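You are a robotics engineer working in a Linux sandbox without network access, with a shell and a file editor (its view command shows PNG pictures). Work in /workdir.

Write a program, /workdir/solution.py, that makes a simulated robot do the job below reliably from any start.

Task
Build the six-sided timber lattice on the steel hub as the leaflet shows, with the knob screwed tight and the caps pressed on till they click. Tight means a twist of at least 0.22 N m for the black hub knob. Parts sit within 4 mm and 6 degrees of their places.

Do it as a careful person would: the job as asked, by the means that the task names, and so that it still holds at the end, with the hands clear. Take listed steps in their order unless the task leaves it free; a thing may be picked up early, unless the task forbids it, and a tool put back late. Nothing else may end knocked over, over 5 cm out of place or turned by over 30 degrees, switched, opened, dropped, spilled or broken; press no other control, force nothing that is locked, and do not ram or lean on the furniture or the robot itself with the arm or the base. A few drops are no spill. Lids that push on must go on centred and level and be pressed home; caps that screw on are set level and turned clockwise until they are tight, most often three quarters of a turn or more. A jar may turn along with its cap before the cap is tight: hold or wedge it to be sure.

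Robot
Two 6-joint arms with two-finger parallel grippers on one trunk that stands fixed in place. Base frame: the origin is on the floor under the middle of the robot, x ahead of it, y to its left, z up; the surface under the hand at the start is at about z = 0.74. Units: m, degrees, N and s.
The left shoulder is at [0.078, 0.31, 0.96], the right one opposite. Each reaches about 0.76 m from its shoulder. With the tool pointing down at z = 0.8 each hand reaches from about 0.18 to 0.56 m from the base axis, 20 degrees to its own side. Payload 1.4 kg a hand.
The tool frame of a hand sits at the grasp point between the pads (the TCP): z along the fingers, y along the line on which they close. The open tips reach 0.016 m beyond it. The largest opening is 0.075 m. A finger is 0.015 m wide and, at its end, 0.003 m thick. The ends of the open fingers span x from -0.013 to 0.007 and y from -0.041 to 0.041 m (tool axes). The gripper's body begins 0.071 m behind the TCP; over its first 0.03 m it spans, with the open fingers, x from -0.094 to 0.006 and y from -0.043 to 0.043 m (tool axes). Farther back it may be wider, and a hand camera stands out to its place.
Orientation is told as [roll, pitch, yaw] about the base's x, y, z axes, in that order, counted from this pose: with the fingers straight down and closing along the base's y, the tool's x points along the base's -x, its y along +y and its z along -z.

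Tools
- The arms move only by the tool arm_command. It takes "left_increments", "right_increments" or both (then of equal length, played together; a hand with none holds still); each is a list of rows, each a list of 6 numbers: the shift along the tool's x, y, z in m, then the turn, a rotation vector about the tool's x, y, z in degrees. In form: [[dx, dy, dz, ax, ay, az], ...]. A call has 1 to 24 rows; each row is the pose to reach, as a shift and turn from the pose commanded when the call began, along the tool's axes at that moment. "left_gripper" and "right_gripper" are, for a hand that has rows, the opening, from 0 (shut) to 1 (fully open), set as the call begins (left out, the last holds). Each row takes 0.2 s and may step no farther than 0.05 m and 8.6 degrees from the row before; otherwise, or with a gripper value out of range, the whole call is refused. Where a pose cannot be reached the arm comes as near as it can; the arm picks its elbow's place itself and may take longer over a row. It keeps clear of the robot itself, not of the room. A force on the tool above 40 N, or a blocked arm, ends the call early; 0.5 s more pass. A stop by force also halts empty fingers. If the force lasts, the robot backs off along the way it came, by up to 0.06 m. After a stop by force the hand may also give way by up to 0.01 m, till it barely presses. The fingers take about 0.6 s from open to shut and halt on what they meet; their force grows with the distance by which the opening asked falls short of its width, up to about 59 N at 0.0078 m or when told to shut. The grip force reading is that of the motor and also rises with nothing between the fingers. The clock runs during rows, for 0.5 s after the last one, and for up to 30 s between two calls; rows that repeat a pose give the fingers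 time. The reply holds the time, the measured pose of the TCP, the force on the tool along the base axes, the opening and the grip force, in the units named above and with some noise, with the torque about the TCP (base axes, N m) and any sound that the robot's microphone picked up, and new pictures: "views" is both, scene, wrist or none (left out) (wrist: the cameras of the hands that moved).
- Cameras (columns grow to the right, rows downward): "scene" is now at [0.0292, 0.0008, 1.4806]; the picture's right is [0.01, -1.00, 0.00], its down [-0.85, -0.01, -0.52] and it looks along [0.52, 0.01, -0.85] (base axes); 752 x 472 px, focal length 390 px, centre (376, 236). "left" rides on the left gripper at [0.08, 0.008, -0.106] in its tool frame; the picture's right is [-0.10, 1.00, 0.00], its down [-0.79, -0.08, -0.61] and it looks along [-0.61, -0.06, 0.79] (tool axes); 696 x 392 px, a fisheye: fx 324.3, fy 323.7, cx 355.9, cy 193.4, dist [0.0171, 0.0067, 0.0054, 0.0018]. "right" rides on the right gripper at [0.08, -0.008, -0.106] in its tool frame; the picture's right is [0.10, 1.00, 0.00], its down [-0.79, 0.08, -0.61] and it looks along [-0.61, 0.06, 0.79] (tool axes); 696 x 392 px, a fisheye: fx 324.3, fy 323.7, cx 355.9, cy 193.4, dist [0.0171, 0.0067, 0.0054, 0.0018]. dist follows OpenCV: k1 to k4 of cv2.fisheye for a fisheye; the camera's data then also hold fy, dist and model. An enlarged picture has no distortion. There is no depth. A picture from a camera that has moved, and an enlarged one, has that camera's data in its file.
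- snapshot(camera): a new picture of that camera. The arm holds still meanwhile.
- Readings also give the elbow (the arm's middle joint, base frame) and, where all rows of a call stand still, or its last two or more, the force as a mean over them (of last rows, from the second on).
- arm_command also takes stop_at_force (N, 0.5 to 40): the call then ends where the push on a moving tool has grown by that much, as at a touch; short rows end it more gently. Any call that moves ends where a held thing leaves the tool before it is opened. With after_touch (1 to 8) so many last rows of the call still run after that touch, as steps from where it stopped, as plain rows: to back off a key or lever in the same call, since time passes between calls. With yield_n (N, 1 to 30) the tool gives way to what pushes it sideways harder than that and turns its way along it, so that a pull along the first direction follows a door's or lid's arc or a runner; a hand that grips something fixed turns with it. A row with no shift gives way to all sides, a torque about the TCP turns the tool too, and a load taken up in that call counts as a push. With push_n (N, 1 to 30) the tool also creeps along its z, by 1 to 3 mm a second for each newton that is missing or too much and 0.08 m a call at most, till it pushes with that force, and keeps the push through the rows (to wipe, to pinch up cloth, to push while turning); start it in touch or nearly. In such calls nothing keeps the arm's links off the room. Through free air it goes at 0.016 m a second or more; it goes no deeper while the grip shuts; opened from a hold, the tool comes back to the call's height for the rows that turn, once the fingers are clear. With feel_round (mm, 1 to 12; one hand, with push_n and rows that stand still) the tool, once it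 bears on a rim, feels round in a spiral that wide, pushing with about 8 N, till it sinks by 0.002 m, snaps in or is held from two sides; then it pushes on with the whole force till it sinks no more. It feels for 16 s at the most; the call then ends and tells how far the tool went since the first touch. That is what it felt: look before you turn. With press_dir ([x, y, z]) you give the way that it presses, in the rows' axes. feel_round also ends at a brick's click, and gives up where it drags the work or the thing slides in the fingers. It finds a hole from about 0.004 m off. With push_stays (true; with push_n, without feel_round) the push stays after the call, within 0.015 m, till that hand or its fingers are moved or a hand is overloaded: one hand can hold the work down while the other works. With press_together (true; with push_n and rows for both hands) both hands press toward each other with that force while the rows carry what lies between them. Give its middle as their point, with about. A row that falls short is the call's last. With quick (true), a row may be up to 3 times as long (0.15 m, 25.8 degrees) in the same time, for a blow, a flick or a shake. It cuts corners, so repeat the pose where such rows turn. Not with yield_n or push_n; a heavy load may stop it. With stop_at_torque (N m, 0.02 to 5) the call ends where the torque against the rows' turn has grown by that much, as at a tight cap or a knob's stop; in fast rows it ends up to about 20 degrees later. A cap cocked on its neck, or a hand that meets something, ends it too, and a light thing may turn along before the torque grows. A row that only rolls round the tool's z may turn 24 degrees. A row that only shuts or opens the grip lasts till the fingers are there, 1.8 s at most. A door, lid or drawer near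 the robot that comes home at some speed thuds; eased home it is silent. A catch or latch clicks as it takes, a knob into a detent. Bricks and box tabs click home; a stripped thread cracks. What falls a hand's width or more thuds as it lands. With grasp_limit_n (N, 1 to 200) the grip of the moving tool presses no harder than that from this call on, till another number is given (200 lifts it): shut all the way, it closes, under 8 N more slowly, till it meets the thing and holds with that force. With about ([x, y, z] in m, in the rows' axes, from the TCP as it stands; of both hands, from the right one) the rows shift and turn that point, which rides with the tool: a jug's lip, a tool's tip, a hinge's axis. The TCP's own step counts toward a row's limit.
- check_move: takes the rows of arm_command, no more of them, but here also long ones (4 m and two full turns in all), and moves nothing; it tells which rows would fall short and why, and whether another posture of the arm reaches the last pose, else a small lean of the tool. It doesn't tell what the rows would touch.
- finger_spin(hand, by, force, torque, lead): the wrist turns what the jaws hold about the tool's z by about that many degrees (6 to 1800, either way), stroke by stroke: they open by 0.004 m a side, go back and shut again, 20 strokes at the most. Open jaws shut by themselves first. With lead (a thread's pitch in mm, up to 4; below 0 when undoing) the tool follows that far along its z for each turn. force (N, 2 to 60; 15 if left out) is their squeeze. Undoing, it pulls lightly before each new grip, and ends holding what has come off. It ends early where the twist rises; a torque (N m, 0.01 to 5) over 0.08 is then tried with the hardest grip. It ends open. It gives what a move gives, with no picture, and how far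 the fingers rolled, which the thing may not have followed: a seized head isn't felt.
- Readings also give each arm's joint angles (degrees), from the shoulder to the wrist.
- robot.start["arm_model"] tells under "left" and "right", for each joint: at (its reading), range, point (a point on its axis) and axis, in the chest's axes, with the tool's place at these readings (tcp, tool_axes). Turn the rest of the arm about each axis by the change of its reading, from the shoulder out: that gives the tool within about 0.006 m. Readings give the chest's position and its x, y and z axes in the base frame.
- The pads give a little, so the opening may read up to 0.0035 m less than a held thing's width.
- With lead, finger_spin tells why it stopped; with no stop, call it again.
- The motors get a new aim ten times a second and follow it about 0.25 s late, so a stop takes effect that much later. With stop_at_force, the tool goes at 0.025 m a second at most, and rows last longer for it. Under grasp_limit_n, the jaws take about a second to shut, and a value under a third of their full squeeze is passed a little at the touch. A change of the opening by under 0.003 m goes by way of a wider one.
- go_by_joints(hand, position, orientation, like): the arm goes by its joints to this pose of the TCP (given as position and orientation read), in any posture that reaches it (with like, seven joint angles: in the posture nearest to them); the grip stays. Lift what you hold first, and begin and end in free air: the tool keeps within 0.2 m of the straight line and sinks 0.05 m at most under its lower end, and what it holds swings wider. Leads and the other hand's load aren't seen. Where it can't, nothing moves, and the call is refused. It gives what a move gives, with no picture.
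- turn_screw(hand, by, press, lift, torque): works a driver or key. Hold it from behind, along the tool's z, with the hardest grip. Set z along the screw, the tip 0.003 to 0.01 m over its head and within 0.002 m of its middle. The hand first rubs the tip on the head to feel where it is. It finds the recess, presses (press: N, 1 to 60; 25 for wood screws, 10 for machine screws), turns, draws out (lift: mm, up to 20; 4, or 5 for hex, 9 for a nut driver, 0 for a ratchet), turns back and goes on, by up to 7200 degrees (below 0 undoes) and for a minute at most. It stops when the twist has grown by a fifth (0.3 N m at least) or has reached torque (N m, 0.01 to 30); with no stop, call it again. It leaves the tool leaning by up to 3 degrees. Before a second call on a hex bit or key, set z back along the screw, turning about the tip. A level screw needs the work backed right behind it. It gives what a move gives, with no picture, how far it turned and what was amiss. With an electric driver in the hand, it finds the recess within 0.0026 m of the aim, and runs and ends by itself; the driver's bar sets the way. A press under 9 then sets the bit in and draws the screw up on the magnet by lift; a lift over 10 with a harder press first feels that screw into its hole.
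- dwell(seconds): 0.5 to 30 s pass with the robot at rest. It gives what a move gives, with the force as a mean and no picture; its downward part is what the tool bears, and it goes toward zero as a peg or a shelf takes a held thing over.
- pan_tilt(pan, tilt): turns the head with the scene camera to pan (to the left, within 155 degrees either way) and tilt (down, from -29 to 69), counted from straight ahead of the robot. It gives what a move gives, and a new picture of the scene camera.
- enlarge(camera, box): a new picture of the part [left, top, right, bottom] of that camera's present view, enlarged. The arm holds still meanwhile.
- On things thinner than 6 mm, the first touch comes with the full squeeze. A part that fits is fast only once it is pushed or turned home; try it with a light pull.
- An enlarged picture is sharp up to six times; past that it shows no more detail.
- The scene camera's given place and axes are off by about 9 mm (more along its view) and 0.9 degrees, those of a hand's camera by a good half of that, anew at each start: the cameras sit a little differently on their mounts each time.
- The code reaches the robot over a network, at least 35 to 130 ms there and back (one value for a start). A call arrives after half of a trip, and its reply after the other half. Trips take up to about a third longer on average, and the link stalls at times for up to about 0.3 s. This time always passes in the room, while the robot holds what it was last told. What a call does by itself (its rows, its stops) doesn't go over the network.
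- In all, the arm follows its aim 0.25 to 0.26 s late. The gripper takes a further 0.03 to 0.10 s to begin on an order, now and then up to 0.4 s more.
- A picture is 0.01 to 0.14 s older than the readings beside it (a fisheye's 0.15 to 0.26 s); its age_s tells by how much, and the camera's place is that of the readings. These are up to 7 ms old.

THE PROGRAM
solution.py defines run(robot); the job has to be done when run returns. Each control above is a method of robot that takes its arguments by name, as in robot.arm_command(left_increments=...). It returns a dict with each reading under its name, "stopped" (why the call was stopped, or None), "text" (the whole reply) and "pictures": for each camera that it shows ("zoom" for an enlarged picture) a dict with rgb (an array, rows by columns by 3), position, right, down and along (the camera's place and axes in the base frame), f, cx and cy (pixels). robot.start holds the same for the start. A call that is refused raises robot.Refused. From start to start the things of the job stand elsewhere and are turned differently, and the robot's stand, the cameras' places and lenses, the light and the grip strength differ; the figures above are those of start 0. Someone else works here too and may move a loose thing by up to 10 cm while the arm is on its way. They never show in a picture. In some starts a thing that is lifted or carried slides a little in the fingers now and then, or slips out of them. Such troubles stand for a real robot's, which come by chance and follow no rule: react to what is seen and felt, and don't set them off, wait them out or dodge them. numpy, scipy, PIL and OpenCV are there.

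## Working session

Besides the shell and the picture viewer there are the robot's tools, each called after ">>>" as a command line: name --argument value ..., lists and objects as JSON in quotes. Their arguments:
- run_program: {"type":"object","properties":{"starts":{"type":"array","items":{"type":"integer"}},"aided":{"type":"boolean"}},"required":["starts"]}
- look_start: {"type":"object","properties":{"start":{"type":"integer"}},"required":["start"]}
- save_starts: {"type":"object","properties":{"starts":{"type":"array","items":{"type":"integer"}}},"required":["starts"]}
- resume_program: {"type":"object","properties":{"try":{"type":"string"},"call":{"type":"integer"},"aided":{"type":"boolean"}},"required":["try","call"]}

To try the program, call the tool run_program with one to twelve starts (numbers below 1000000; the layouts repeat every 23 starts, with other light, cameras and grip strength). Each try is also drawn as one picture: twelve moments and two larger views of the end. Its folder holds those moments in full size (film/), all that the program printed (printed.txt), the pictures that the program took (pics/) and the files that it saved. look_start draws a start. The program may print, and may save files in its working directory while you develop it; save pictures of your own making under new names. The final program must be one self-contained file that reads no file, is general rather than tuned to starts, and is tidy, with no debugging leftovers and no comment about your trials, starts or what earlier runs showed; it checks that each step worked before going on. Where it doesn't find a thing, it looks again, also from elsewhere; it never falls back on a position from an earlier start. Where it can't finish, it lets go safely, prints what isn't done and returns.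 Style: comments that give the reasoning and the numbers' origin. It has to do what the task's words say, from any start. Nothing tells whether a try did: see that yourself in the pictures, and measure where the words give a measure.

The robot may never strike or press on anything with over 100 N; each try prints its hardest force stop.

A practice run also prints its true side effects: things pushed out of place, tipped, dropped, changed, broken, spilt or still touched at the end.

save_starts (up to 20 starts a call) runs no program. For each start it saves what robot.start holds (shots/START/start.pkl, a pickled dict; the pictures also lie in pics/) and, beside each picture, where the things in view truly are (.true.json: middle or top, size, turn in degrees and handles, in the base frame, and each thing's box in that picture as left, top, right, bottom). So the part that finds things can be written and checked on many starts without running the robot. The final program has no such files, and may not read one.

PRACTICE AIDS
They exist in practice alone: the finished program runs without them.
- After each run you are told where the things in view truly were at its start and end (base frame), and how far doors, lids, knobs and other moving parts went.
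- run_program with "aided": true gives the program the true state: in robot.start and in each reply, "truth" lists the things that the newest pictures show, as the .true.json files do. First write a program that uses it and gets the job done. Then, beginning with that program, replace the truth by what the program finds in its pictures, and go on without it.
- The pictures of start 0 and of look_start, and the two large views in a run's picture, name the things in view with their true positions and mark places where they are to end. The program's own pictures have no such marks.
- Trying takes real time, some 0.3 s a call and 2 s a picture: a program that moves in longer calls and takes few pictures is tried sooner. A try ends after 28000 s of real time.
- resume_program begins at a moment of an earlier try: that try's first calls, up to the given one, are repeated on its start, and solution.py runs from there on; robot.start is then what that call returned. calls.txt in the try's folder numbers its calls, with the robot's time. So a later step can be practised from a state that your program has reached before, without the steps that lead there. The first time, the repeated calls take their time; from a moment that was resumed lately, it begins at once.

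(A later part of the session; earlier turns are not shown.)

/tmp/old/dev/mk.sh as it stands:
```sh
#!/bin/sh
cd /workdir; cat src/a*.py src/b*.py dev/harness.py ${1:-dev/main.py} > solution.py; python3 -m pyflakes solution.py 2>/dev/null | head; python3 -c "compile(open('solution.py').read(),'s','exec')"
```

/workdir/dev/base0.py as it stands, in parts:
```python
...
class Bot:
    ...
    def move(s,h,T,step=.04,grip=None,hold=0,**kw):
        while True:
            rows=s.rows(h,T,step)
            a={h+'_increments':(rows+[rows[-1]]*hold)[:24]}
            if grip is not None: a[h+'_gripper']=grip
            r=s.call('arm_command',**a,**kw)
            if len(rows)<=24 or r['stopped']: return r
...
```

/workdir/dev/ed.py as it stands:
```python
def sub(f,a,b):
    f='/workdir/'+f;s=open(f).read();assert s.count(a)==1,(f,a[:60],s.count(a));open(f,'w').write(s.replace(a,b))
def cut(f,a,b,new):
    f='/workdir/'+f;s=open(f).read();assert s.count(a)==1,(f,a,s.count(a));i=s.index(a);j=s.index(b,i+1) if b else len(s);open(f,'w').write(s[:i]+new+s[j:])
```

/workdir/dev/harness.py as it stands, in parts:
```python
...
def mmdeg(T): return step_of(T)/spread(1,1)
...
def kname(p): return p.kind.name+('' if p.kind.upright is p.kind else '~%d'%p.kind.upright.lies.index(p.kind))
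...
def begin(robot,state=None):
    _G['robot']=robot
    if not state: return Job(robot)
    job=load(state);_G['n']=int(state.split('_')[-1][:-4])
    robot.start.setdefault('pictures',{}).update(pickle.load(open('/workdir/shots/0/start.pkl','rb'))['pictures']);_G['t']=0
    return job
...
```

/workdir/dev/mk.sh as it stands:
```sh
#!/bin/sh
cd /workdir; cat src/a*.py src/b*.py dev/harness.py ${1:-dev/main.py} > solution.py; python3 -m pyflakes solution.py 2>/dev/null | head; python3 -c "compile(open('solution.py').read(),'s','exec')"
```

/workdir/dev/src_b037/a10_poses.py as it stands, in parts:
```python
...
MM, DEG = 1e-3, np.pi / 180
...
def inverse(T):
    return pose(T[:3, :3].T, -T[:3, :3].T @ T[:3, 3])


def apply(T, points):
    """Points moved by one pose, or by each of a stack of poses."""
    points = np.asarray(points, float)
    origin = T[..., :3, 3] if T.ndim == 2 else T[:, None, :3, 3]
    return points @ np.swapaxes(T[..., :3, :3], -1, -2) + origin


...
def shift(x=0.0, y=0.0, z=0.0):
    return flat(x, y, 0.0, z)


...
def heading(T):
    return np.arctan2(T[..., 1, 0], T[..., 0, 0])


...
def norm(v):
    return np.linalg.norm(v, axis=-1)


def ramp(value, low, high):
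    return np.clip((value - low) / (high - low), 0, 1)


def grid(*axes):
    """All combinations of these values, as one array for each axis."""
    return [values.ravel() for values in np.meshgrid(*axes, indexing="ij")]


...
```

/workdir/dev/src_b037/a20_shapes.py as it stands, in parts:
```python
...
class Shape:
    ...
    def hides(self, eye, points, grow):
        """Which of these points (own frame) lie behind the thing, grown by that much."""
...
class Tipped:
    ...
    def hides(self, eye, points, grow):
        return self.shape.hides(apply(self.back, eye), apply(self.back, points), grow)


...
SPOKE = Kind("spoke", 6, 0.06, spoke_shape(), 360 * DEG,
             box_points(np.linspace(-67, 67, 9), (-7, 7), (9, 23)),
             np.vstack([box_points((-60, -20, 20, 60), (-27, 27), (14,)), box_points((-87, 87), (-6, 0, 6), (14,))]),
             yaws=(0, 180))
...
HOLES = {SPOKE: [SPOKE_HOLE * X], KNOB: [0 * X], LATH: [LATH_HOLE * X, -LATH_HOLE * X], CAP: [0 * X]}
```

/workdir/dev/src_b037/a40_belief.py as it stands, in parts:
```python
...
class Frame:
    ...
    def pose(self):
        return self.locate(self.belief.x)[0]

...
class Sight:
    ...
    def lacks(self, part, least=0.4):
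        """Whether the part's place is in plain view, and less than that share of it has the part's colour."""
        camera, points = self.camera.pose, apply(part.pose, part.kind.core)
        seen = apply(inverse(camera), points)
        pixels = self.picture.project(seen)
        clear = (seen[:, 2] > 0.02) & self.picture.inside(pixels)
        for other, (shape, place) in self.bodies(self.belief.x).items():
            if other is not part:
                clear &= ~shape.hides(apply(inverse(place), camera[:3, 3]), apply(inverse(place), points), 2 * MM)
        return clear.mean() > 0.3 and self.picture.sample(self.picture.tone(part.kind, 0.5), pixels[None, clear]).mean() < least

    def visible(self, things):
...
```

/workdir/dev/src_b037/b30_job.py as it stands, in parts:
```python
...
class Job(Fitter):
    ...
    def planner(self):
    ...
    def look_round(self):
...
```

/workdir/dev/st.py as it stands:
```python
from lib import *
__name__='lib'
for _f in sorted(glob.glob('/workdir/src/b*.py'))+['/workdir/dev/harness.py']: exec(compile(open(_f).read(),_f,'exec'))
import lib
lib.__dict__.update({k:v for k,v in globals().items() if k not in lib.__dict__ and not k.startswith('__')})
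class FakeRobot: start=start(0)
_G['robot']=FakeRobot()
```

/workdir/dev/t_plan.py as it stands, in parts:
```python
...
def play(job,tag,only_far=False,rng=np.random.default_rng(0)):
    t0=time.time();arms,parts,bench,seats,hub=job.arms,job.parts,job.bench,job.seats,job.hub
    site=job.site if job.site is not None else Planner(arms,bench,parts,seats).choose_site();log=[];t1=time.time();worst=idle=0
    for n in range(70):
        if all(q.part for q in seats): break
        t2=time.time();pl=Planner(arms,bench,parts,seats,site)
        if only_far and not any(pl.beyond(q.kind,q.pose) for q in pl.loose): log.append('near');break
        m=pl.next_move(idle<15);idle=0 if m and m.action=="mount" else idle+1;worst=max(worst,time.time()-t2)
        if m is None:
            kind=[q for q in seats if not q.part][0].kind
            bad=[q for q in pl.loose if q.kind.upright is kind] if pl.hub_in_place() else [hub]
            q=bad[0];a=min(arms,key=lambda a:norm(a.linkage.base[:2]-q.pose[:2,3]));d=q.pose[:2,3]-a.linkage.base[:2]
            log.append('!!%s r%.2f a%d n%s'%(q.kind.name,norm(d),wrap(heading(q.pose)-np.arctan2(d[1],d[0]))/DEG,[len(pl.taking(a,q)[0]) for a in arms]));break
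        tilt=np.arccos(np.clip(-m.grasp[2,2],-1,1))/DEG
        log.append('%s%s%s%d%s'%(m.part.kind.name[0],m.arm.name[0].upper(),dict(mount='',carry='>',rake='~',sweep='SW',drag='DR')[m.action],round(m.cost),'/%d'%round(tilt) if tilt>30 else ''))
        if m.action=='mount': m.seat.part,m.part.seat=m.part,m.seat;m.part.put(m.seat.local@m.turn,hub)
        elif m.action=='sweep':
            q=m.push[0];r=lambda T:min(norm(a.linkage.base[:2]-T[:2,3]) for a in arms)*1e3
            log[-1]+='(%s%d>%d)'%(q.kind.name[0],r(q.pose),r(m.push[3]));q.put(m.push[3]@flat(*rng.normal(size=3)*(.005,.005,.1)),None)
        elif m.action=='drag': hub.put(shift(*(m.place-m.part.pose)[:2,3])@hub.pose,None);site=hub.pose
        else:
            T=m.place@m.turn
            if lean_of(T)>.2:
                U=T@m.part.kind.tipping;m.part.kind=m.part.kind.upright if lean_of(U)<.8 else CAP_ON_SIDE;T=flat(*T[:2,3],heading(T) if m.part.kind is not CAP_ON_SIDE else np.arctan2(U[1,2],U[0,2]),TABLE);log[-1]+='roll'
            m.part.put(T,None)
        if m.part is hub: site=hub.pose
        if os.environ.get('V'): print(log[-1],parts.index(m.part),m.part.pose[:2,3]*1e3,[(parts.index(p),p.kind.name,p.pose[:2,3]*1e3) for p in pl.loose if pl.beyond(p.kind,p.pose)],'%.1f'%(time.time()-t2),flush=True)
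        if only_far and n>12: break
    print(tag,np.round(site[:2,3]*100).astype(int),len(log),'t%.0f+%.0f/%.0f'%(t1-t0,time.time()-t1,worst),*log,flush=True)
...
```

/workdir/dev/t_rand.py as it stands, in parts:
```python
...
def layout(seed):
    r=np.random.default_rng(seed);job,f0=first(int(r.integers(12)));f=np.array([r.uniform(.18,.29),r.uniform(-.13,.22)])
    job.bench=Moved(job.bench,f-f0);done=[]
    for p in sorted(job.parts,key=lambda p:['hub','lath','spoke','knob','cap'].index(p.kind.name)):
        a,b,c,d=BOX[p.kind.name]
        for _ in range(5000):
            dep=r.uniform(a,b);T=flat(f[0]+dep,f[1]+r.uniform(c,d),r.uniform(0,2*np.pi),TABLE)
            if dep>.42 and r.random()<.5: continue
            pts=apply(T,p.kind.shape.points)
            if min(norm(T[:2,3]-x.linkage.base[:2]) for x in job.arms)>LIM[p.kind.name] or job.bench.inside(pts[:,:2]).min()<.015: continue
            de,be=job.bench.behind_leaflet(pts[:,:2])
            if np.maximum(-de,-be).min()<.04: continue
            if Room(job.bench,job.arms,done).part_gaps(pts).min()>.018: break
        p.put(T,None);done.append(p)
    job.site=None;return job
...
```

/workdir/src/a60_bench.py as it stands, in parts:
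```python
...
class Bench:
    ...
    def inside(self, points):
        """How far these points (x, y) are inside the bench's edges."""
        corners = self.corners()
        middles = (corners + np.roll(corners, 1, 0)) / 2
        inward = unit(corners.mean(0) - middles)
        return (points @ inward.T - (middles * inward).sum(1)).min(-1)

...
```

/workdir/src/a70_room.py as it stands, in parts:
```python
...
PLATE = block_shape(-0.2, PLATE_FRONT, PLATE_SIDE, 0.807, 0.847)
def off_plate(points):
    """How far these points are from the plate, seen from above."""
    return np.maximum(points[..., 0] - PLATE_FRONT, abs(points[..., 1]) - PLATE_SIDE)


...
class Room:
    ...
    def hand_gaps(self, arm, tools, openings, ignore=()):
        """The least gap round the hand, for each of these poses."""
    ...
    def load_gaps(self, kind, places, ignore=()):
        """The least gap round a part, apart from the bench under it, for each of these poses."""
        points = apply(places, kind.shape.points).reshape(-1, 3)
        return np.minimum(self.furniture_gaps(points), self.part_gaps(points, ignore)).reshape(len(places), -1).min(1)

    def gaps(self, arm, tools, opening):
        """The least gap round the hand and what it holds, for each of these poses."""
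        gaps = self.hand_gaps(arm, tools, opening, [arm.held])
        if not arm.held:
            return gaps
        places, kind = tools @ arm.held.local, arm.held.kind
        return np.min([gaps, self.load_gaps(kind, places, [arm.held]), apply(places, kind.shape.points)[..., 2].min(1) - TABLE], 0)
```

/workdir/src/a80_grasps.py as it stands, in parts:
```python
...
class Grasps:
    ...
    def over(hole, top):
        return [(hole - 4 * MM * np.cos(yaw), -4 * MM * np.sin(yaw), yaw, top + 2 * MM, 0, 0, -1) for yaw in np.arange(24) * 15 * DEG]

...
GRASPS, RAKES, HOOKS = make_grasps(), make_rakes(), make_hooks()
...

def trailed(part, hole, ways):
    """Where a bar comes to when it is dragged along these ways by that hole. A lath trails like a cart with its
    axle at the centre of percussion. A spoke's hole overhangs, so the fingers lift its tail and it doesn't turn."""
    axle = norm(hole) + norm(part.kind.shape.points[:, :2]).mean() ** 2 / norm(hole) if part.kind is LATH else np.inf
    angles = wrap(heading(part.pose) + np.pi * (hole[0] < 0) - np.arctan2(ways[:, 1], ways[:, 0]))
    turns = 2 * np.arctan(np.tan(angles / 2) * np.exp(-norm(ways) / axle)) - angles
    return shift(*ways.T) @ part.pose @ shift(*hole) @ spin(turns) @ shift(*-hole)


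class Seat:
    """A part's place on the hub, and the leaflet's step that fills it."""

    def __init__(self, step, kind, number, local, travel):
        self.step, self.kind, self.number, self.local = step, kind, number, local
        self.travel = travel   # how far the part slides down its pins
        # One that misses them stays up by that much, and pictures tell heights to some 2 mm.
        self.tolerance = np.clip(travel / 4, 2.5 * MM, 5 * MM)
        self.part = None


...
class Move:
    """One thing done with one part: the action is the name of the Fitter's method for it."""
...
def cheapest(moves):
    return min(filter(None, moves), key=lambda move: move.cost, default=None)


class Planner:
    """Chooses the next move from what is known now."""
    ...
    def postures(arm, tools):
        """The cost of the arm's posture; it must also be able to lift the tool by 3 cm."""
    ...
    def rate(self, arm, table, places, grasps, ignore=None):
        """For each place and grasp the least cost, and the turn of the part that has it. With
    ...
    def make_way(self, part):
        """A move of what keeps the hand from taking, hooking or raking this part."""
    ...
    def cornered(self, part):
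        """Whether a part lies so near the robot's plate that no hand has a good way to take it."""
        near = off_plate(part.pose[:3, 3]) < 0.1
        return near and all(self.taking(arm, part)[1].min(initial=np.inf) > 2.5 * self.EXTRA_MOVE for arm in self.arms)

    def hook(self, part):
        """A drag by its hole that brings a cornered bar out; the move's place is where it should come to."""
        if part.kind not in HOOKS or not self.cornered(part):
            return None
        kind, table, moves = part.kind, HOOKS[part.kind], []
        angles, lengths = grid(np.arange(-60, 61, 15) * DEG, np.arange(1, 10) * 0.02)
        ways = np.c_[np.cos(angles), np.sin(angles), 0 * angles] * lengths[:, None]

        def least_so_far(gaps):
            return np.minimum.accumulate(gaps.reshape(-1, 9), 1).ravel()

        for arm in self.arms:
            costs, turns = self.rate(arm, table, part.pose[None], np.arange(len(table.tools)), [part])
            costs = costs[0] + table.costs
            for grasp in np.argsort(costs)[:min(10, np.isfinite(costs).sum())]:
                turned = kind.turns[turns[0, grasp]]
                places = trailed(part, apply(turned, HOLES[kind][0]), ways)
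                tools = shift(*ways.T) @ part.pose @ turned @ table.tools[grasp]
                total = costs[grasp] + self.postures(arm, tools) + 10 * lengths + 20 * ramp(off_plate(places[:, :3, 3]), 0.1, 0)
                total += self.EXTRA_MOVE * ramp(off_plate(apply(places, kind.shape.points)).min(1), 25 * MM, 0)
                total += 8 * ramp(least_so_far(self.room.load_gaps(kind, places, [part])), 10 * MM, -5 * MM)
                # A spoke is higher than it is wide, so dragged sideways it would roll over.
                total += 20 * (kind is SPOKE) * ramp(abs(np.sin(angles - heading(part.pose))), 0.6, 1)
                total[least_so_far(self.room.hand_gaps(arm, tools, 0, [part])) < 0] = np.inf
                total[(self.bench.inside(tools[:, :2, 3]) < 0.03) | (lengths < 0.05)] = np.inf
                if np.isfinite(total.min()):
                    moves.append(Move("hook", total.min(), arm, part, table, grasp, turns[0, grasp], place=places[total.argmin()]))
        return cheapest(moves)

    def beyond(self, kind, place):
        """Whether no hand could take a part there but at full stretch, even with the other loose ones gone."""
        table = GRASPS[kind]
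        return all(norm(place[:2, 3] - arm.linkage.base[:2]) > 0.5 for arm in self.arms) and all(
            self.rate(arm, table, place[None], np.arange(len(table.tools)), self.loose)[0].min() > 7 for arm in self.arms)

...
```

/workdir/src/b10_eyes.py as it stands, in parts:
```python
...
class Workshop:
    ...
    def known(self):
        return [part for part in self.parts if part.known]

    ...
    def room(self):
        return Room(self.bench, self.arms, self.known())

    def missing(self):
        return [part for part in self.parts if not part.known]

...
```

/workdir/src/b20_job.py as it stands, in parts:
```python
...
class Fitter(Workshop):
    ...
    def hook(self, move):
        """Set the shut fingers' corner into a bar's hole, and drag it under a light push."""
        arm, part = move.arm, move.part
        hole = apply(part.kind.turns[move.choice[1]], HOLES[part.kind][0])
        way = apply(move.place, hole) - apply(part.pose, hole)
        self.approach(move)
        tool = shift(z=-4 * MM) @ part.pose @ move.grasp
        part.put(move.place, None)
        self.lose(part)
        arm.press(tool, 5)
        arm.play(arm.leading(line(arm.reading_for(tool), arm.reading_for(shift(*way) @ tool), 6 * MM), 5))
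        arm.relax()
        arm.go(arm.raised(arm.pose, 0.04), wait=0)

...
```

View /tmp/m.png

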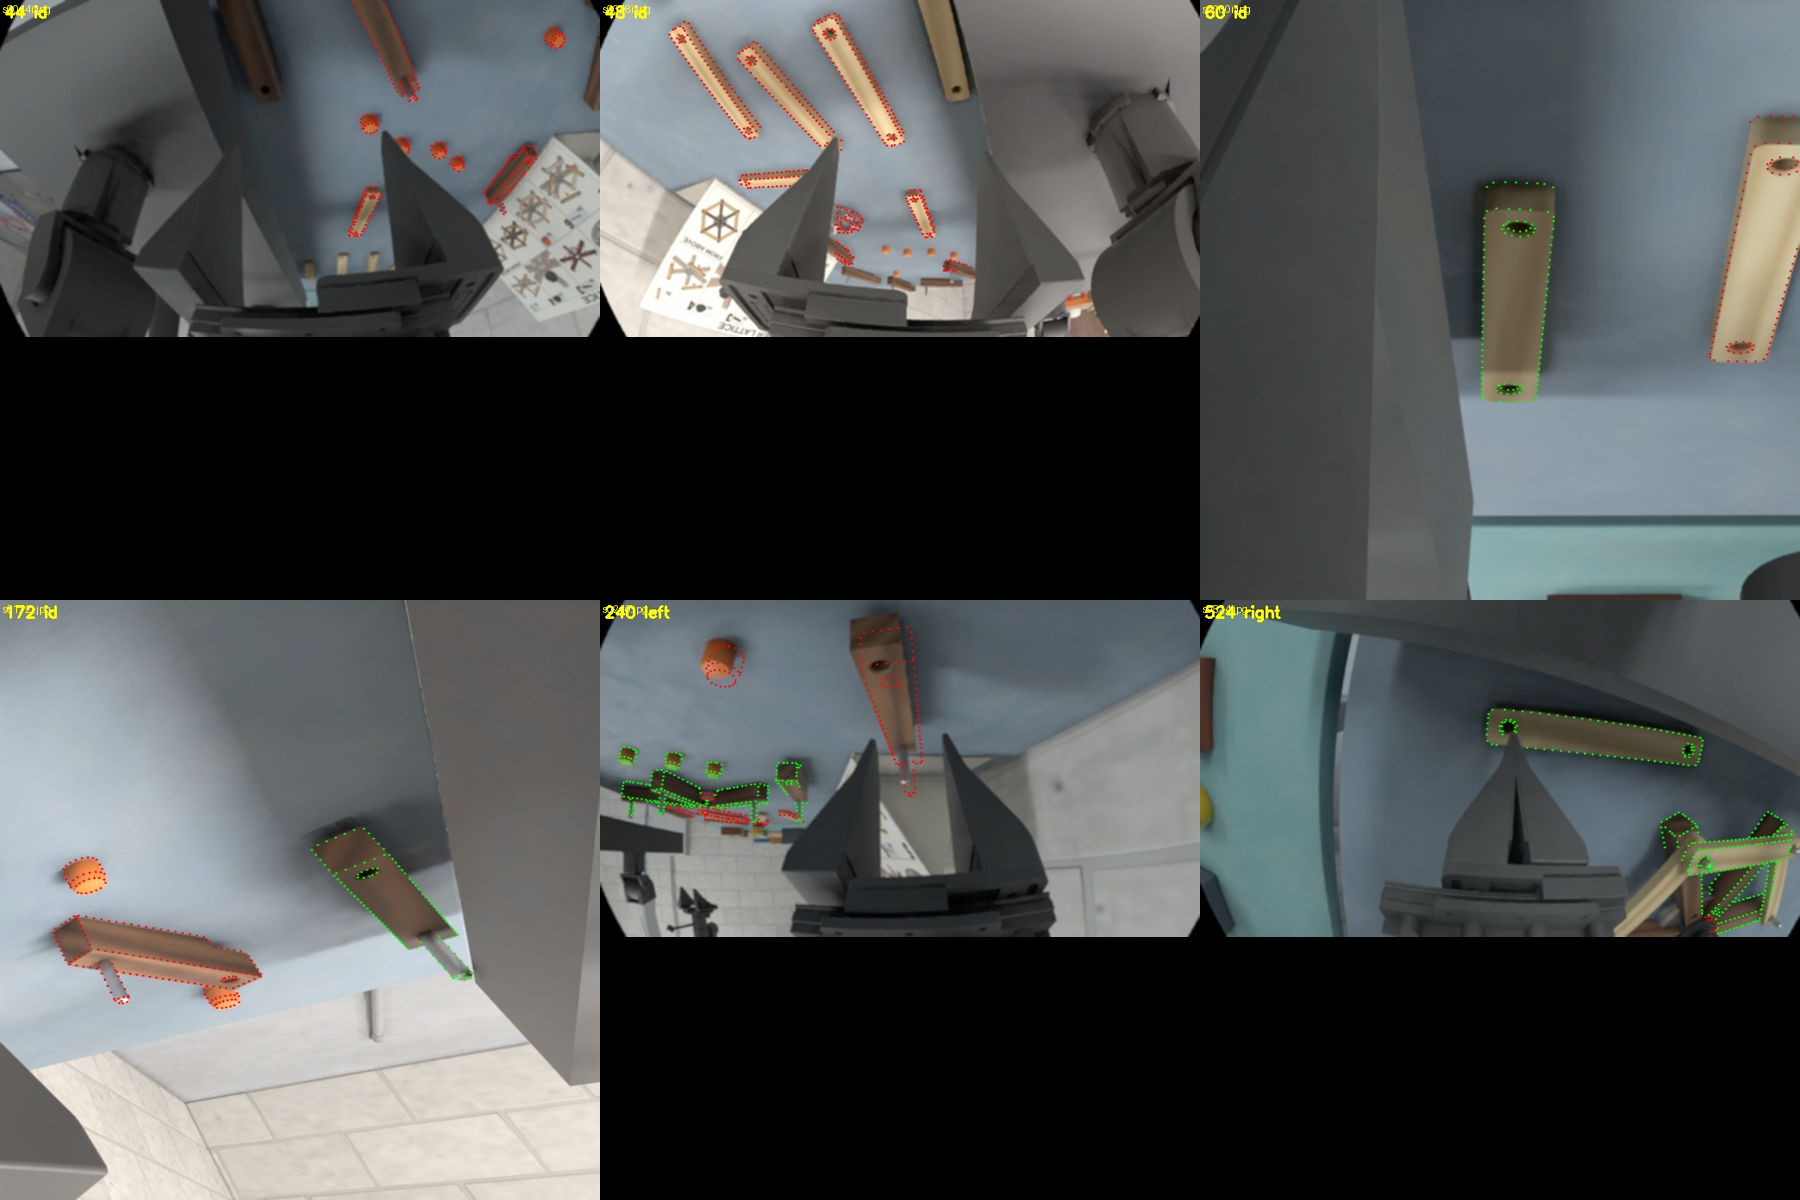

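```bash
cd /workdir; export PYTHONPATH=$PYTHONPATH:dev; python3 - <<'E'
from ed import *
f='src/a80_grasps.py'
cut(f,'def trailed(part, hole, ways):','class Seat:','')
cut(f,'''    def hook(self, part):''','''    def beyond(self''','''    def hook(self, part):
        """A drag by its hole that brings a cornered bar out; the fingers' edge in the hole keeps it from turning."""
        if part.kind not in HOOKS or not self.cornered(part):
            return None
        kind, table, moves = part.kind, HOOKS[part.kind], []
        angles, lengths = grid(np.arange(-60, 61, 15) * DEG, np.arange(1, 9) * 0.02)
        shifts = shift(lengths * np.cos(angles), lengths * np.sin(angles))
        places = shifts @ part.pose

        def on_the_way(gaps):
            return np.minimum.accumulate(gaps.reshape(-1, 8), 1).ravel()

        outcomes = 20 * ramp(off_plate(places[:, :3, 3]), 0.12, 0) + 10 * lengths
        outcomes += 8 * ramp(on_the_way(self.room.load_gaps(kind, places, [part])), 10 * MM, -5 * MM)
        # A spoke is higher than it is wide, so dragged sideways it might roll over.
        outcomes += 8 * (kind is SPOKE) * ramp(abs(np.sin(angles - heading(part.pose))), 0.6, 1)
        outcomes[on_the_way(self.room.load_gaps(kind, places, self.loose)) < 0] = np.inf
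        outcomes[(self.bench.inside(places[:, :2, 3]) < 0.03) | (lengths < 0.03)] = np.inf
        for arm in self.arms:
            costs, turns = self.rate(arm, table, part.pose[None], np.arange(len(table.tools)), [part])
            costs = costs[0] + table.costs
            for grasp in np.argsort(costs)[:min(10, np.isfinite(costs).sum())]:
                tools = places @ kind.turns[turns[0, grasp]] @ table.tools[grasp]
                total = costs[grasp] + self.postures(arm, tools) + outcomes
                total[on_the_way(self.room.hand_gaps(arm, tools, 0, [part])) < 0] = np.inf
                if np.isfinite(total.min()):
                    moves.append(Move("hook", total.min(), arm, part, table, grasp, turns[0, grasp], place=places[total.argmin()]))
        return cheapest(moves)

''')
sub(f,'''        shifts = shift(lengths * np.cos(angles), lengths * np.sin(angles))
        places = shifts @ part.pose
''','''        places = shift(lengths * np.cos(angles), lengths * np.sin(angles)) @ part.pose
''')
sub('src/b20_job.py','''        hole = apply(part.kind.turns[move.choice[1]], HOLES[part.kind][0])
        way = apply(move.place, hole) - apply(part.pose, hole)
''','''        way = (move.place - part.pose)[:2, 3]
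''')
sub('src/a40_belief.py','''            if other is not part:
                clear &= ~shape.hides(apply(inverse(place), camera[:3, 3]), apply(inverse(place), points), 2 * MM)
''','''            if other is not part:
                doubt = 12 * MM if shape is PLATE else 2 * MM   # no fit tells where the plate is
                clear &= ~shape.hides(apply(inverse(place), camera[:3, 3]), apply(inverse(place), points), doubt)
''')
E
ls runs/040_start17 | grep -v "^s[0-9t]"; python3 - <<'E'
import glob,re,numpy as np
for r in sorted(glob.glob('/workdir/runs/03[3-6]_start*'))+sorted(glob.glob('/workdir/runs/040_start*')):
    try: L=[l for l in open(r+'/log.txt') if ' END ' in l]
    except: continue
    g=lambda k:np.array([[float(x) for x in re.findall(r'-?\d+\.\d',l)[:6]] for l in L if 'END '+k in l])
    c,s=g('cap'),g('spoke')
    if len(c)<6: continue
    n=int(r.split('start')[1]);print('%s/%d L%d sp %.1f/%.2f cap %.1f max %.1f'%(r.split('/')[-1][:3],n,n%23,s[:,1].mean(),s[:,5].mean(),c[:,1].mean(),np.linalg.norm(c[:,:3],axis=1).max()),end=' | ')
E
```

```text
calls.txt
film
film.png
log.txt
pics
printed.txt
solution.py
033/46 L0 sp 1.4/1.38 cap 2.7 max 3.3 | 033/47 L1 sp 1.1/1.05 cap 2.0 max 3.4 | 033/48 L2 sp 1.0/1.15 cap 2.2 max 2.9 | 033/49 L3 sp 0.6/0.68 cap 1.2 max 1.7 | 033/50 L4 sp 0.8/0.85 cap 1.7 max 2.1 | 033/51 L5 sp 1.3/1.45 cap 2.4 max 2.7 | 033/52 L6 sp 1.2/1.22 cap 2.2 max 3.3 | 033/53 L7 sp 0.8/0.80 cap 1.6 max 2.6 | 033/54 L8 sp 1.0/1.03 cap 2.0 max 2.4 | 033/55 L9 sp 1.2/1.22 cap 2.0 max 3.0 | 033/56 L10 sp 1.6/1.68 cap 3.1 max 3.9 | 033/57 L11 sp 1.3/1.42 cap 2.6 max 3.3 | 034/69 L0 sp 1.2/1.20 cap 2.4 max 3.1 | 034/70 L1 sp 1.2/1.28 cap 2.3 max 2.9 | 034/71 L2 sp 0.9/0.93 cap 1.5 max 2.8 | 034/72 L3 sp 1.5/1.53 cap 3.1 max 3.8 | 034/73 L4 sp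 1.2/1.20 cap 2.4 max 2.9 | 034/74 L5 sp 1.1/1.13 cap 2.1 max 2.7 | 034/75 L6 sp 1.2/1.30 cap 2.3 max 3.1 | 034/76 L7 sp 1.2/1.27 cap 2.5 max 3.8 | 034/77 L8 sp 1.5/1.43 cap 2.6 max 3.2 | 034/78 L9 sp 1.5/1.45 cap 2.8 max 3.6 | 034/79 L10 sp 1.5/1.62 cap 2.8 max 3.5 | 034/80 L11 sp 1.2/1.22 cap 2.1 max 2.8 | 035/100 L8 sp 0.7/0.87 cap 1.4 max 2.1 | 035/101 L9 sp 0.8/0.97 cap 1.8 max 3.1 | 035/102 L10 sp 1.3/1.35 cap 2.5 max 2.8 | 035/103 L11 sp 1.4/1.47 cap 2.6 max 3.1 | 035/93 L1 sp 1.3/1.40 cap 2.7 max 3.1 | 035/94 L2 sp 1.2/1.27 cap 2.0 max 3.1 | 035/95 L3 sp 0.7/0.73 cap 1.4 max 2.4 | 035/96 L4 sp 1.2/1.25 cap 2.3 max 3.2 | 035/97 L5 sp 1.0/1.20 cap 2.2 max 2.9 | 035/98 L6 sp 1.3/1.38 cap 2.6 max 3.1 | 035/99 L7 sp 1.3/1.30 cap 2.6 max 3.5 | 036/116 L1 sp 1.3/1.28 cap 2.4 max 2.9 | 036/117 L2 sp 1.2/1.15 cap 2.2 max 3.3 | 036/118 L3 sp 0.8/0.78 cap 1.5 max 2.5 | 036/119 L4 sp 1.5/1.53 cap 3.0 max 4.2 | 036/120 L5 sp 0.9/0.98 cap 1.7 max 2.5 | 036/121 L6 sp 0.7/0.72 cap 1.2 max 2.2 | 036/122 L7 sp 1.0/1.13 cap 2.1 max 2.7 | 036/123 L8 sp 1.2/1.20 cap 2.1 max 3.0 | 036/124 L9 sp 1.5/1.60 cap 2.9 max 3.6 | 036/125 L10 sp 1.4/1.40 cap 2.7 max 3.0 | 036/126 L11 sp 0.9/1.08 cap 2.0 max 2.6 | 036/92 L0 sp 1.2/1.45 cap 2.6 max 3.5 | 040/12 L12 sp 0.9/0.92 cap 1.3 max 1.9 | 040/13 L13 sp 1.1/1.12 cap 1.8 max 2.6 | 040/17 L17 sp 1.4/1.47 cap 2.7 max 3.5 | 040/22 L22 sp 1.2/1.13 cap 2.1 max 3.1 | 
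```

View /workdir/runs/040_start17/film.png

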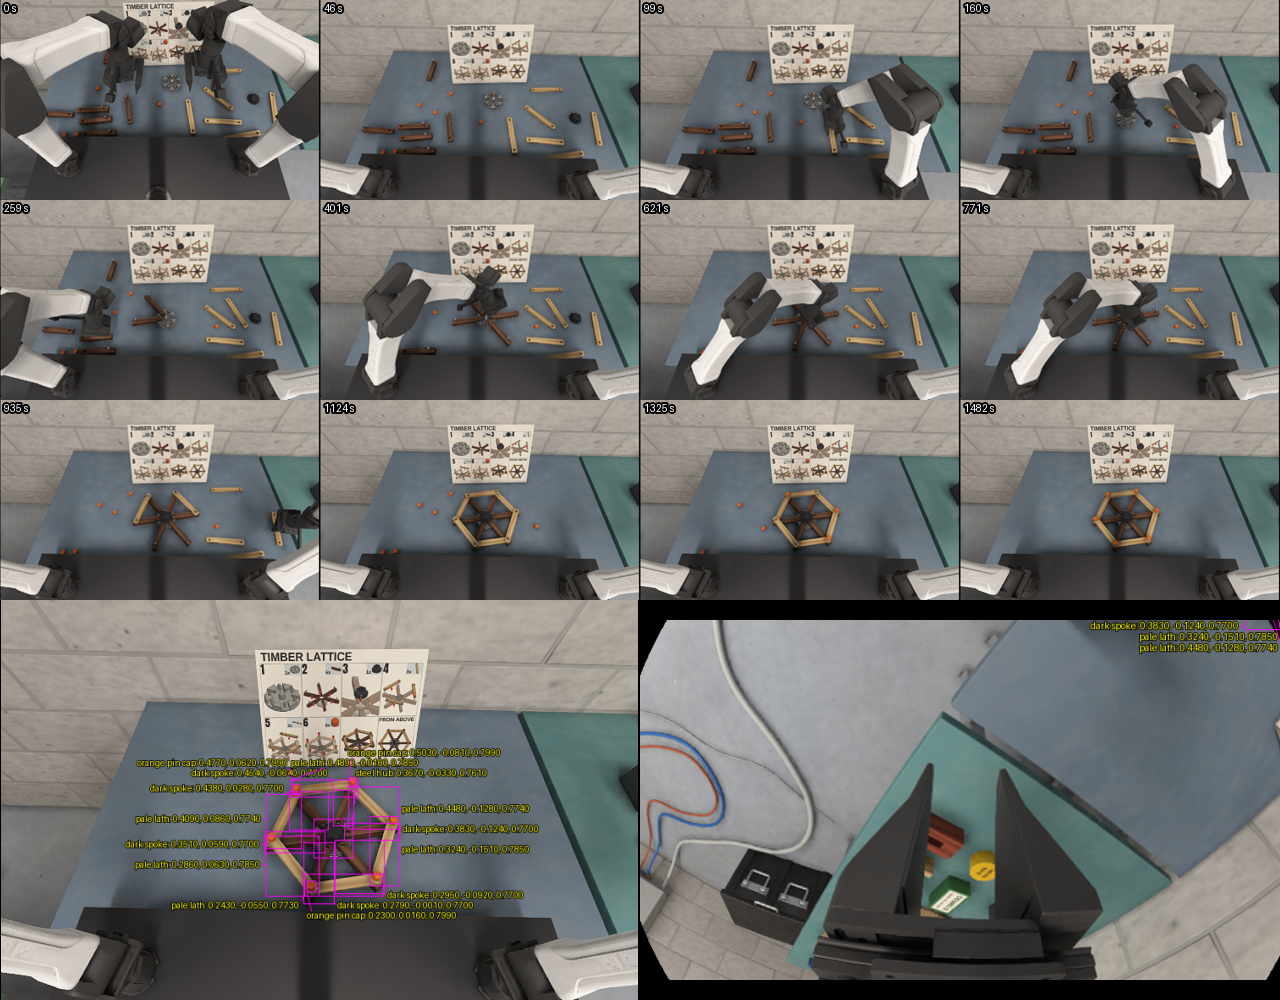

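```bash
cd /workdir/dev; sed -i "s/drag='DR')/drag='DR',hook='HK')/" t_plan.py; sed -i 's/r.uniform(.18,.29)/r.uniform(*eval(os.environ.get("F",".18,.29")))/' t_rand.py
cat > main_hook.py <<'E'
def run(robot):
    job=begin(robot)
    try:
        for k in range(4):
            job.look_round()
            if not any(p.kind is SPOKE for p in job.missing()): break
        part=min((p for p in job.known() if p.kind is SPOKE),key=lambda p:p.pose[0,3])
        Planner.cornered=lambda s,p:p is part and off_plate(p.pose[:3,3])<.1
        for k in range(3):
            pl=job.planner();m=pl.hook(part) or pl.make_way(part)
            if not m or not pl.cornered(part): break
            getattr(job,m.action)(m);job.look_round();print(m.action,kname(part),mmdeg(part.pose)[[0,1,5]],'wanted',m.place[:2,3]*1e3)
            if m.action=='hook': break
    except Exception: print(traceback.format_exc()[-400:])
E
cd ..; sh dev/mk.sh dev/main_hook.py; cd dev; export PYTHONPATH=$PYTHONPATH:. OMP_NUM_THREADS=1; (F=.11,.14 timeout 900 python3 t_rand.py $(seq 200 215) > /tmp/r1.txt 2>&1 &) ; sleep 45; cat /tmp/r1.txt | cut -c1-300
```

```text
R200 [37  4] 24 t1+14/2 sL>2 cL>1 cL>1 hL>0 sL0 sR1 sR1 sL0 sL1 sL1 kR1 lR0 lR2 lR2/36 lR0 lR0 lRHK1 lL8/36 cL1 cL1 cL2 cL2 cL2 cL3/36
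R201 [37  2] 28 t1+19/2 lR>3 lLHK2 lR>3 cL>1 cL>1 cL>1 hL>0 sL1 sL0 sL1 sL2/36 sL2 sL>6 sL0 kR0 lR0 lR1 lR3 lR0 lR1 lL>10/46 lL0 cL1 cL1 cL1 cL1 cL2 cL3/36
```

>>> run_program --starts '[12,13,17]'

```text
start 12: the program ran to its end; ended at 216 s after 87 calls; force stops 0; side effects: none; picture: runs/041_start12/film.png
truly, at the start (base frame, m): steel hub middle [0.464, -0.047, 0.76], turned -72.0 degrees; dark spoke middle [0.175, 0.352, 0.77], turned 97.0 degrees; dark spoke middle [0.523, 0.467, 0.77], turned -76.0 degrees; dark spoke middle [0.29, 0.346, 0.77], turned -63.0 degrees; dark spoke middle [0.385, 0.477, 0.77], turned -24.0 degrees; dark spoke middle [0.556, 0.096, 0.77], turned -92.0 degrees; dark spoke middle [0.607, 0.329, 0.77], turned -64.0 degrees; pale lath middle [0.179, -0.347, 0.745], turned -93.0 degrees; pale lath middle [0.272, -0.302, 0.745], turned -90.0 degrees; pale lath middle [0.302, -0.009, 0.745], turned -97.0 degrees; pale lath middle [0.435, -0.378, 0.745], turned -98.0 degrees; pale lath middle [0.359, -0.313, 0.745], turned -86.0 degrees; pale lath middle [0.483, -0.193, 0.745], turned 169.0 degrees; orange pin cap middle [0.279, 0.478, 0.748], turned 30.0 degrees; orange pin cap middle [0.29, 0.223, 0.748], turned 161.0 degrees; orange pin cap middle [0.338, 0.18, 0.748], turned 10.0 degrees
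truly, at the end (base frame, m): steel hub middle [0.464, -0.047, 0.76], turned -72.0 degrees; dark spoke middle [0.242, 0.218, 0.77], turned 109.0 degrees; dark spoke middle [0.523, 0.467, 0.77], turned -76.0 degrees; dark spoke middle [0.292, 0.346, 0.77], turned -61.0 degrees; dark spoke middle [0.385, 0.477, 0.77], turned -24.0 degrees; dark spoke middle [0.556, 0.096, 0.77], turned -92.0 degrees; dark spoke middle [0.607, 0.329, 0.77], turned -64.0 degrees; pale lath middle [0.179, -0.347, 0.745], turned -93.0 degrees; pale lath middle [0.272, -0.302, 0.745], turned -90.0 degrees; pale lath middle [0.302, -0.009, 0.745], turned -97.0 degrees; pale lath middle [0.435, -0.378, 0.745], turned -98.0 degrees; pale lath middle [0.359, -0.313, 0.745], turned -86.0 degrees; pale lath middle [0.483, -0.193, 0.745], turned 169.0 degrees; orange pin cap middle [0.279, 0.478, 0.748], turned 30.0 degrees; orange pin cap middle [0.29, 0.223, 0.748], turned 161.0 degrees; orange pin cap middle [0.338, 0.18, 0.748], turned 10.0 degrees
hook spoke [246.7 220.8 109.1] wanted [259.9 219.2]

start 13: the program ran to its end; ended at 106 s after 57 calls; force stops 0; side effects: none; picture: runs/041_start13/film.png
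truly, at the start (base frame, m): steel hub middle [0.263, 0.107, 0.76], turned -61.0 degrees; dark spoke middle [0.452, 0.21, 0.77], turned -125.0 degrees; dark spoke middle [0.347, 0.379, 0.77], turned 84.0 degrees; dark spoke middle [0.379, 0.626, 0.77], turned -162.0 degrees; dark spoke middle [0.579, 0.654, 0.77], turned -174.0 degrees; dark spoke middle [0.223, 0.292, 0.77], turned -79.0 degrees; dark spoke middle [0.536, 0.465, 0.77], turned -28.0 degrees; pale lath middle [0.19, -0.236, 0.745], turned -82.0 degrees; pale lath middle [0.441, 0.051, 0.745], turned -48.0 degrees; pale lath middle [0.268, -0.102, 0.745], turned -87.0 degrees; pale lath middle [0.34, -0.117, 0.745], turned -86.0 degrees; pale lath middle [0.597, -0.268, 0.745], turned 169.0 degrees; pale lath middle [0.569, -0.141, 0.745], turned -122.0 degrees; orange pin cap middle [0.252, 0.593, 0.748], turned -166.0 degrees; orange pin cap middle [0.32, 0.731, 0.748], turned -36.0 degrees; orange pin cap middle [0.659, 0.531, 0.748], turned 161.0 degrees
truly, at the end (base frame, m): steel hub middle [0.263, 0.107, 0.76], turned -61.0 degrees; dark spoke middle [0.452, 0.21, 0.77], turned -125.0 degrees; dark spoke middle [0.347, 0.379, 0.77], turned 84.0 degrees; dark spoke middle [0.379, 0.626, 0.77], turned -162.0 degrees; dark spoke middle [0.579, 0.654, 0.77], turned -174.0 degrees; dark spoke middle [0.269, 0.239, 0.77], turned -81.0 degrees; dark spoke middle [0.536, 0.465, 0.77], turned -28.0 degrees; pale lath middle [0.19, -0.236, 0.745], turned -82.0 degrees; pale lath middle [0.441, 0.051, 0.745], turned -48.0 degrees; pale lath middle [0.268, -0.102, 0.745], turned -87.0 degrees; pale lath middle [0.34, -0.117, 0.745], turned -86.0 degrees; pale lath middle [0.597, -0.268, 0.745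], turned 169.0 degrees; pale lath middle [0.569, -0.141, 0.745], turned -122.0 degrees; orange pin cap middle [0.252, 0.593, 0.748], turned -166.0 degrees; orange pin cap middle [0.32, 0.731, 0.748], turned -36.0 degrees; orange pin cap middle [0.659, 0.531, 0.748], turned 161.0 degrees
hook spoke [272.1 241.7 -81.0] wanted [283.0 238.8]

start 17: the program ran to its end; ended at 106 s after 56 calls; force stops 0; side effects: none; picture: runs/041_start17/film.png
truly, at the start (base frame, m): steel hub middle [0.475, -0.07, 0.76], turned 147.0 degrees; dark spoke middle [0.201, 0.261, 0.77], turned -86.0 degrees; dark spoke middle [0.315, 0.143, 0.77], turned 12.0 degrees; dark spoke middle [0.312, 0.309, 0.77], turned -86.0 degrees; dark spoke middle [0.261, 0.287, 0.77], turned -83.0 degrees; dark spoke middle [0.29, 0.467, 0.77], turned 88.0 degrees; dark spoke middle [0.661, 0.285, 0.77], turned -5.0 degrees; pale lath middle [0.196, -0.38, 0.745], turned -80.0 degrees; pale lath middle [0.262, -0.303, 0.745], turned -93.0 degrees; pale lath middle [0.333, -0.566, 0.745], turned 170.0 degrees; pale lath middle [0.291, -0.152, 0.745], turned 5.0 degrees; pale lath middle [0.385, -0.299, 0.745], turned -133.0 degrees; pale lath middle [0.554, -0.368, 0.745], turned -87.0 degrees; orange pin cap middle [0.436, 0.311, 0.748], turned 73.0 degrees; orange pin cap middle [0.199, 0.366, 0.748], turned -119.0 degrees; orange pin cap middle [0.511, 0.158, 0.748], turned -103.0 degrees
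truly, at the end (base frame, m): steel hub middle [0.475, -0.07, 0.76], turned 147.0 degrees; dark spoke middle [0.218, 0.229, 0.77], turned -87.0 degrees; dark spoke middle [0.315, 0.143, 0.77], turned 12.0 degrees; dark spoke middle [0.318, 0.303, 0.77], turned -81.0 degrees; dark spoke middle [0.261, 0.287, 0.77], turned -83.0 degrees; dark spoke middle [0.29, 0.467, 0.77], turned 88.0 degrees; dark spoke middle [0.661, 0.285, 0.77], turned -5.0 degrees; pale lath middle [0.196, -0.38, 0.745], turned -80.0 degrees; pale lath middle [0.262, -0.303, 0.745], turned -93.0 degrees; pale lath middle [0.333, -0.566, 0.745], turned 170.0 degrees; pale lath middle [0.291, -0.152, 0.745], turned 5.0 degrees; pale lath middle [0.385, -0.299, 0.745], turned -133.0 degrees; pale lath middle [0.554, -0.368, 0.745], turned -87.0 degrees; orange pin cap middle [0.436, 0.311, 0.748], turned 73.0 degrees; orange pin cap middle [0.199, 0.366, 0.748], turned -119.0 degrees; orange pin cap middle [0.511, 0.158, 0.748], turned -103.0 degrees
hook spoke [226.3 225.1 -87.8] wanted [228.5 223.0]
```

```bash
cd /workdir; export PYTHONPATH=$PYTHONPATH:dev; python3 - <<'E'
from ed import *
f='src/a80_grasps.py'
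sub(f,'np.arange(1, 9) * 0.02)','np.arange(9) * 0.02)')
sub(f,'gaps.reshape(-1, 8)','gaps.reshape(-1, 9)')
sub(f,'''                tools = places @ kind.turns[turns[0, grasp]] @ table.tools[grasp]
''','''                tools = shift(z=-6 * MM) @ places @ kind.turns[turns[0, grasp]] @ table.tools[grasp]   # sunk into the hole
''')
E
cut -c1-330 /tmp/r1.txt
```

```text
R200 [37  4] 24 t1+14/2 sL>2 cL>1 cL>1 hL>0 sL0 sR1 sR1 sL0 sL1 sL1 kR1 lR0 lR2 lR2/36 lR0 lR0 lRHK1 lL8/36 cL1 cL1 cL2 cL2 cL2 cL3/36
R201 [37  2] 28 t1+19/2 lR>3 lLHK2 lR>3 cL>1 cL>1 cL>1 hL>0 sL1 sL0 sL1 sL2/36 sL2 sL>6 sL0 kR0 lR0 lR1 lR3 lR0 lR1 lL>10/46 lL0 cL1 cL1 cL1 cL1 cL2 cL3/36
R202 [37 10] 23 t1+9/1 lR~0 lL>2 hL>0 sL1 sL0 sL0 sL1 sL1 sL3/36 kR1 lL0 lR1 lR1 lR2 lR2/36 lRHK1 lR11/36 cL1 cL1 cL1 cL1 cL2 cL2
R203 [37 -2] 25 t1+15/3 lR>2 cR>2 cL>1 hR>0 sR1 sL0 sL0 sL0 sL1 sL>7 sL1 kR>2 kR0 lR0 lR1 lR3/36 lR0 lR0 lR2 cL1 cL1 cL1 cR1 cL2 cR2
R204 [37 -4] 25 t1+13/1 kR>1 lR>2 lR>1 lL>2 lR>2 hR>0 sL1 sL1 sL1 sL1 sL1 sL1 kR0 lR0 lL0 lR1 lR0 lR1 lR1 cL1 cL1 cL1 cL1 cR2 cR2
R205 [37 10] 22 t1+13/1 lL>2 lL>4 hL>0 sL0 sL0 sL1 sL1 sL1 sL2 kR7 lL0 lR1 lR2/36 lR0 lR0 lL0 cL1 cL1 cL1 cL2 cL2 cL2
R206 [37  0] 25 t1+14/1 lR>3 lR>2 lR>3 lL>6 hL>0 sL0 sL0 sL1 sL1 sL1 sL2 kR1 lR0 lR0 lL1 lR0 lR1 lLHK1 lL0 cL1 cL1 cL1 cL2 cL3 cL3
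R207 [37  8] 24 t1+12/2 lL>2 lL>5 hL>0 sL0 sL0 sL0 sL1 sL>8/36 sL0 sL>8/46 sL0 kR2 lL0 lR0 lR0 lR1 lL1 lR2 cL1 cL1 cL1 cL1 cL2 cL2
R208 [38  8] 23 t1+12/2 lR>3 cR>2 cL>1 hL>0 sL0 sL0 sL0 sL1 sL1 sL3/36 kR1 lR1 lR2/36 lR2/36 lR0 lR0 lL2/36 cL1 cL1 cL1 cL2 cR2 cL2
R209 [37  0] 24 t1+12/1 lR>3 lR>3 lR>2 lR>4 hR>0 sL1 sL0 sL1 sL1 sL2 sL2/36 kR3 lR0 lR1 lR3 lR0 lR0 lR2/36 cL1 cL1 cL1 cL1 cL2 cL3/36
R210 [37  6] 23 t1+11/2 sL>2 lL>3 hR>0 sL0 sL0 sL0 sL1 sL1 sL>7/36 sL0 kR1 lR1 lR2 lR2 lR0 lL1 lR2 cL1 cL1 cL1 cL1 cL2 cL2
R211 [37 -6] 30 t1+18/3 lR~3/36 lR~6 kR>0 lR>1 lR>2 cL>1 hR>0 sL1 sL0 sL0 sL1 sLHK1 sL>5 sL1 sL>7 sL1 kR0 lR0 lR0 lR1 lR0 lR~-1 lR1 lR1 cL1 cL1 cR1 cL1 cL1 cR2
R212 [37 -4] 26 t1+17/2 kR>1 lRHK1 lR>2 cL>1 cL>1 cL>1 hR>0 sL0 sL0 sL1 sL1 sL1 sL1 kR0 lR0 lR1 lR1 lR0 lR0 lR2 cL1 cL1 cL1 cL1 cL3/36 !!cap r0.24 a-101 n[0, 0]
R213 [37  0] 24 t1+10/1 lR>2 lR>2 lR>3 hR>0 sL1 sL0 sL0 sL1 sL1 sL>9/46 sL1 kR0 lR0 lR1 lR3 lR0 lR0 lR2 cL1 cL1 cL1 cL2 cL3/36 cL3
R214 [37 -4] 23 t1+11/2 sR>2 lL>2 cR>1 hR>0 sL0 sL0 sL0 sR1 sL1 sL2/36 kR0 lR0 lR0 lR3/36 lL0 lR0 lR1 cL1 cL1 cL1 cR1 cL1 cR2
R215 [37  4] 28 t1+14/1 lL>2 lR>2 lRHK1 lL>2 lL>3 lL>3 hL>0 sL0 sL0 sL1 sL1 sLHK4 sL1 sL>9/36 sL1 kR1 lL0 lR0 lR0 lL0 lL0 lL1 cL1 cL1 cL1 cL1 cL1 cL2
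```

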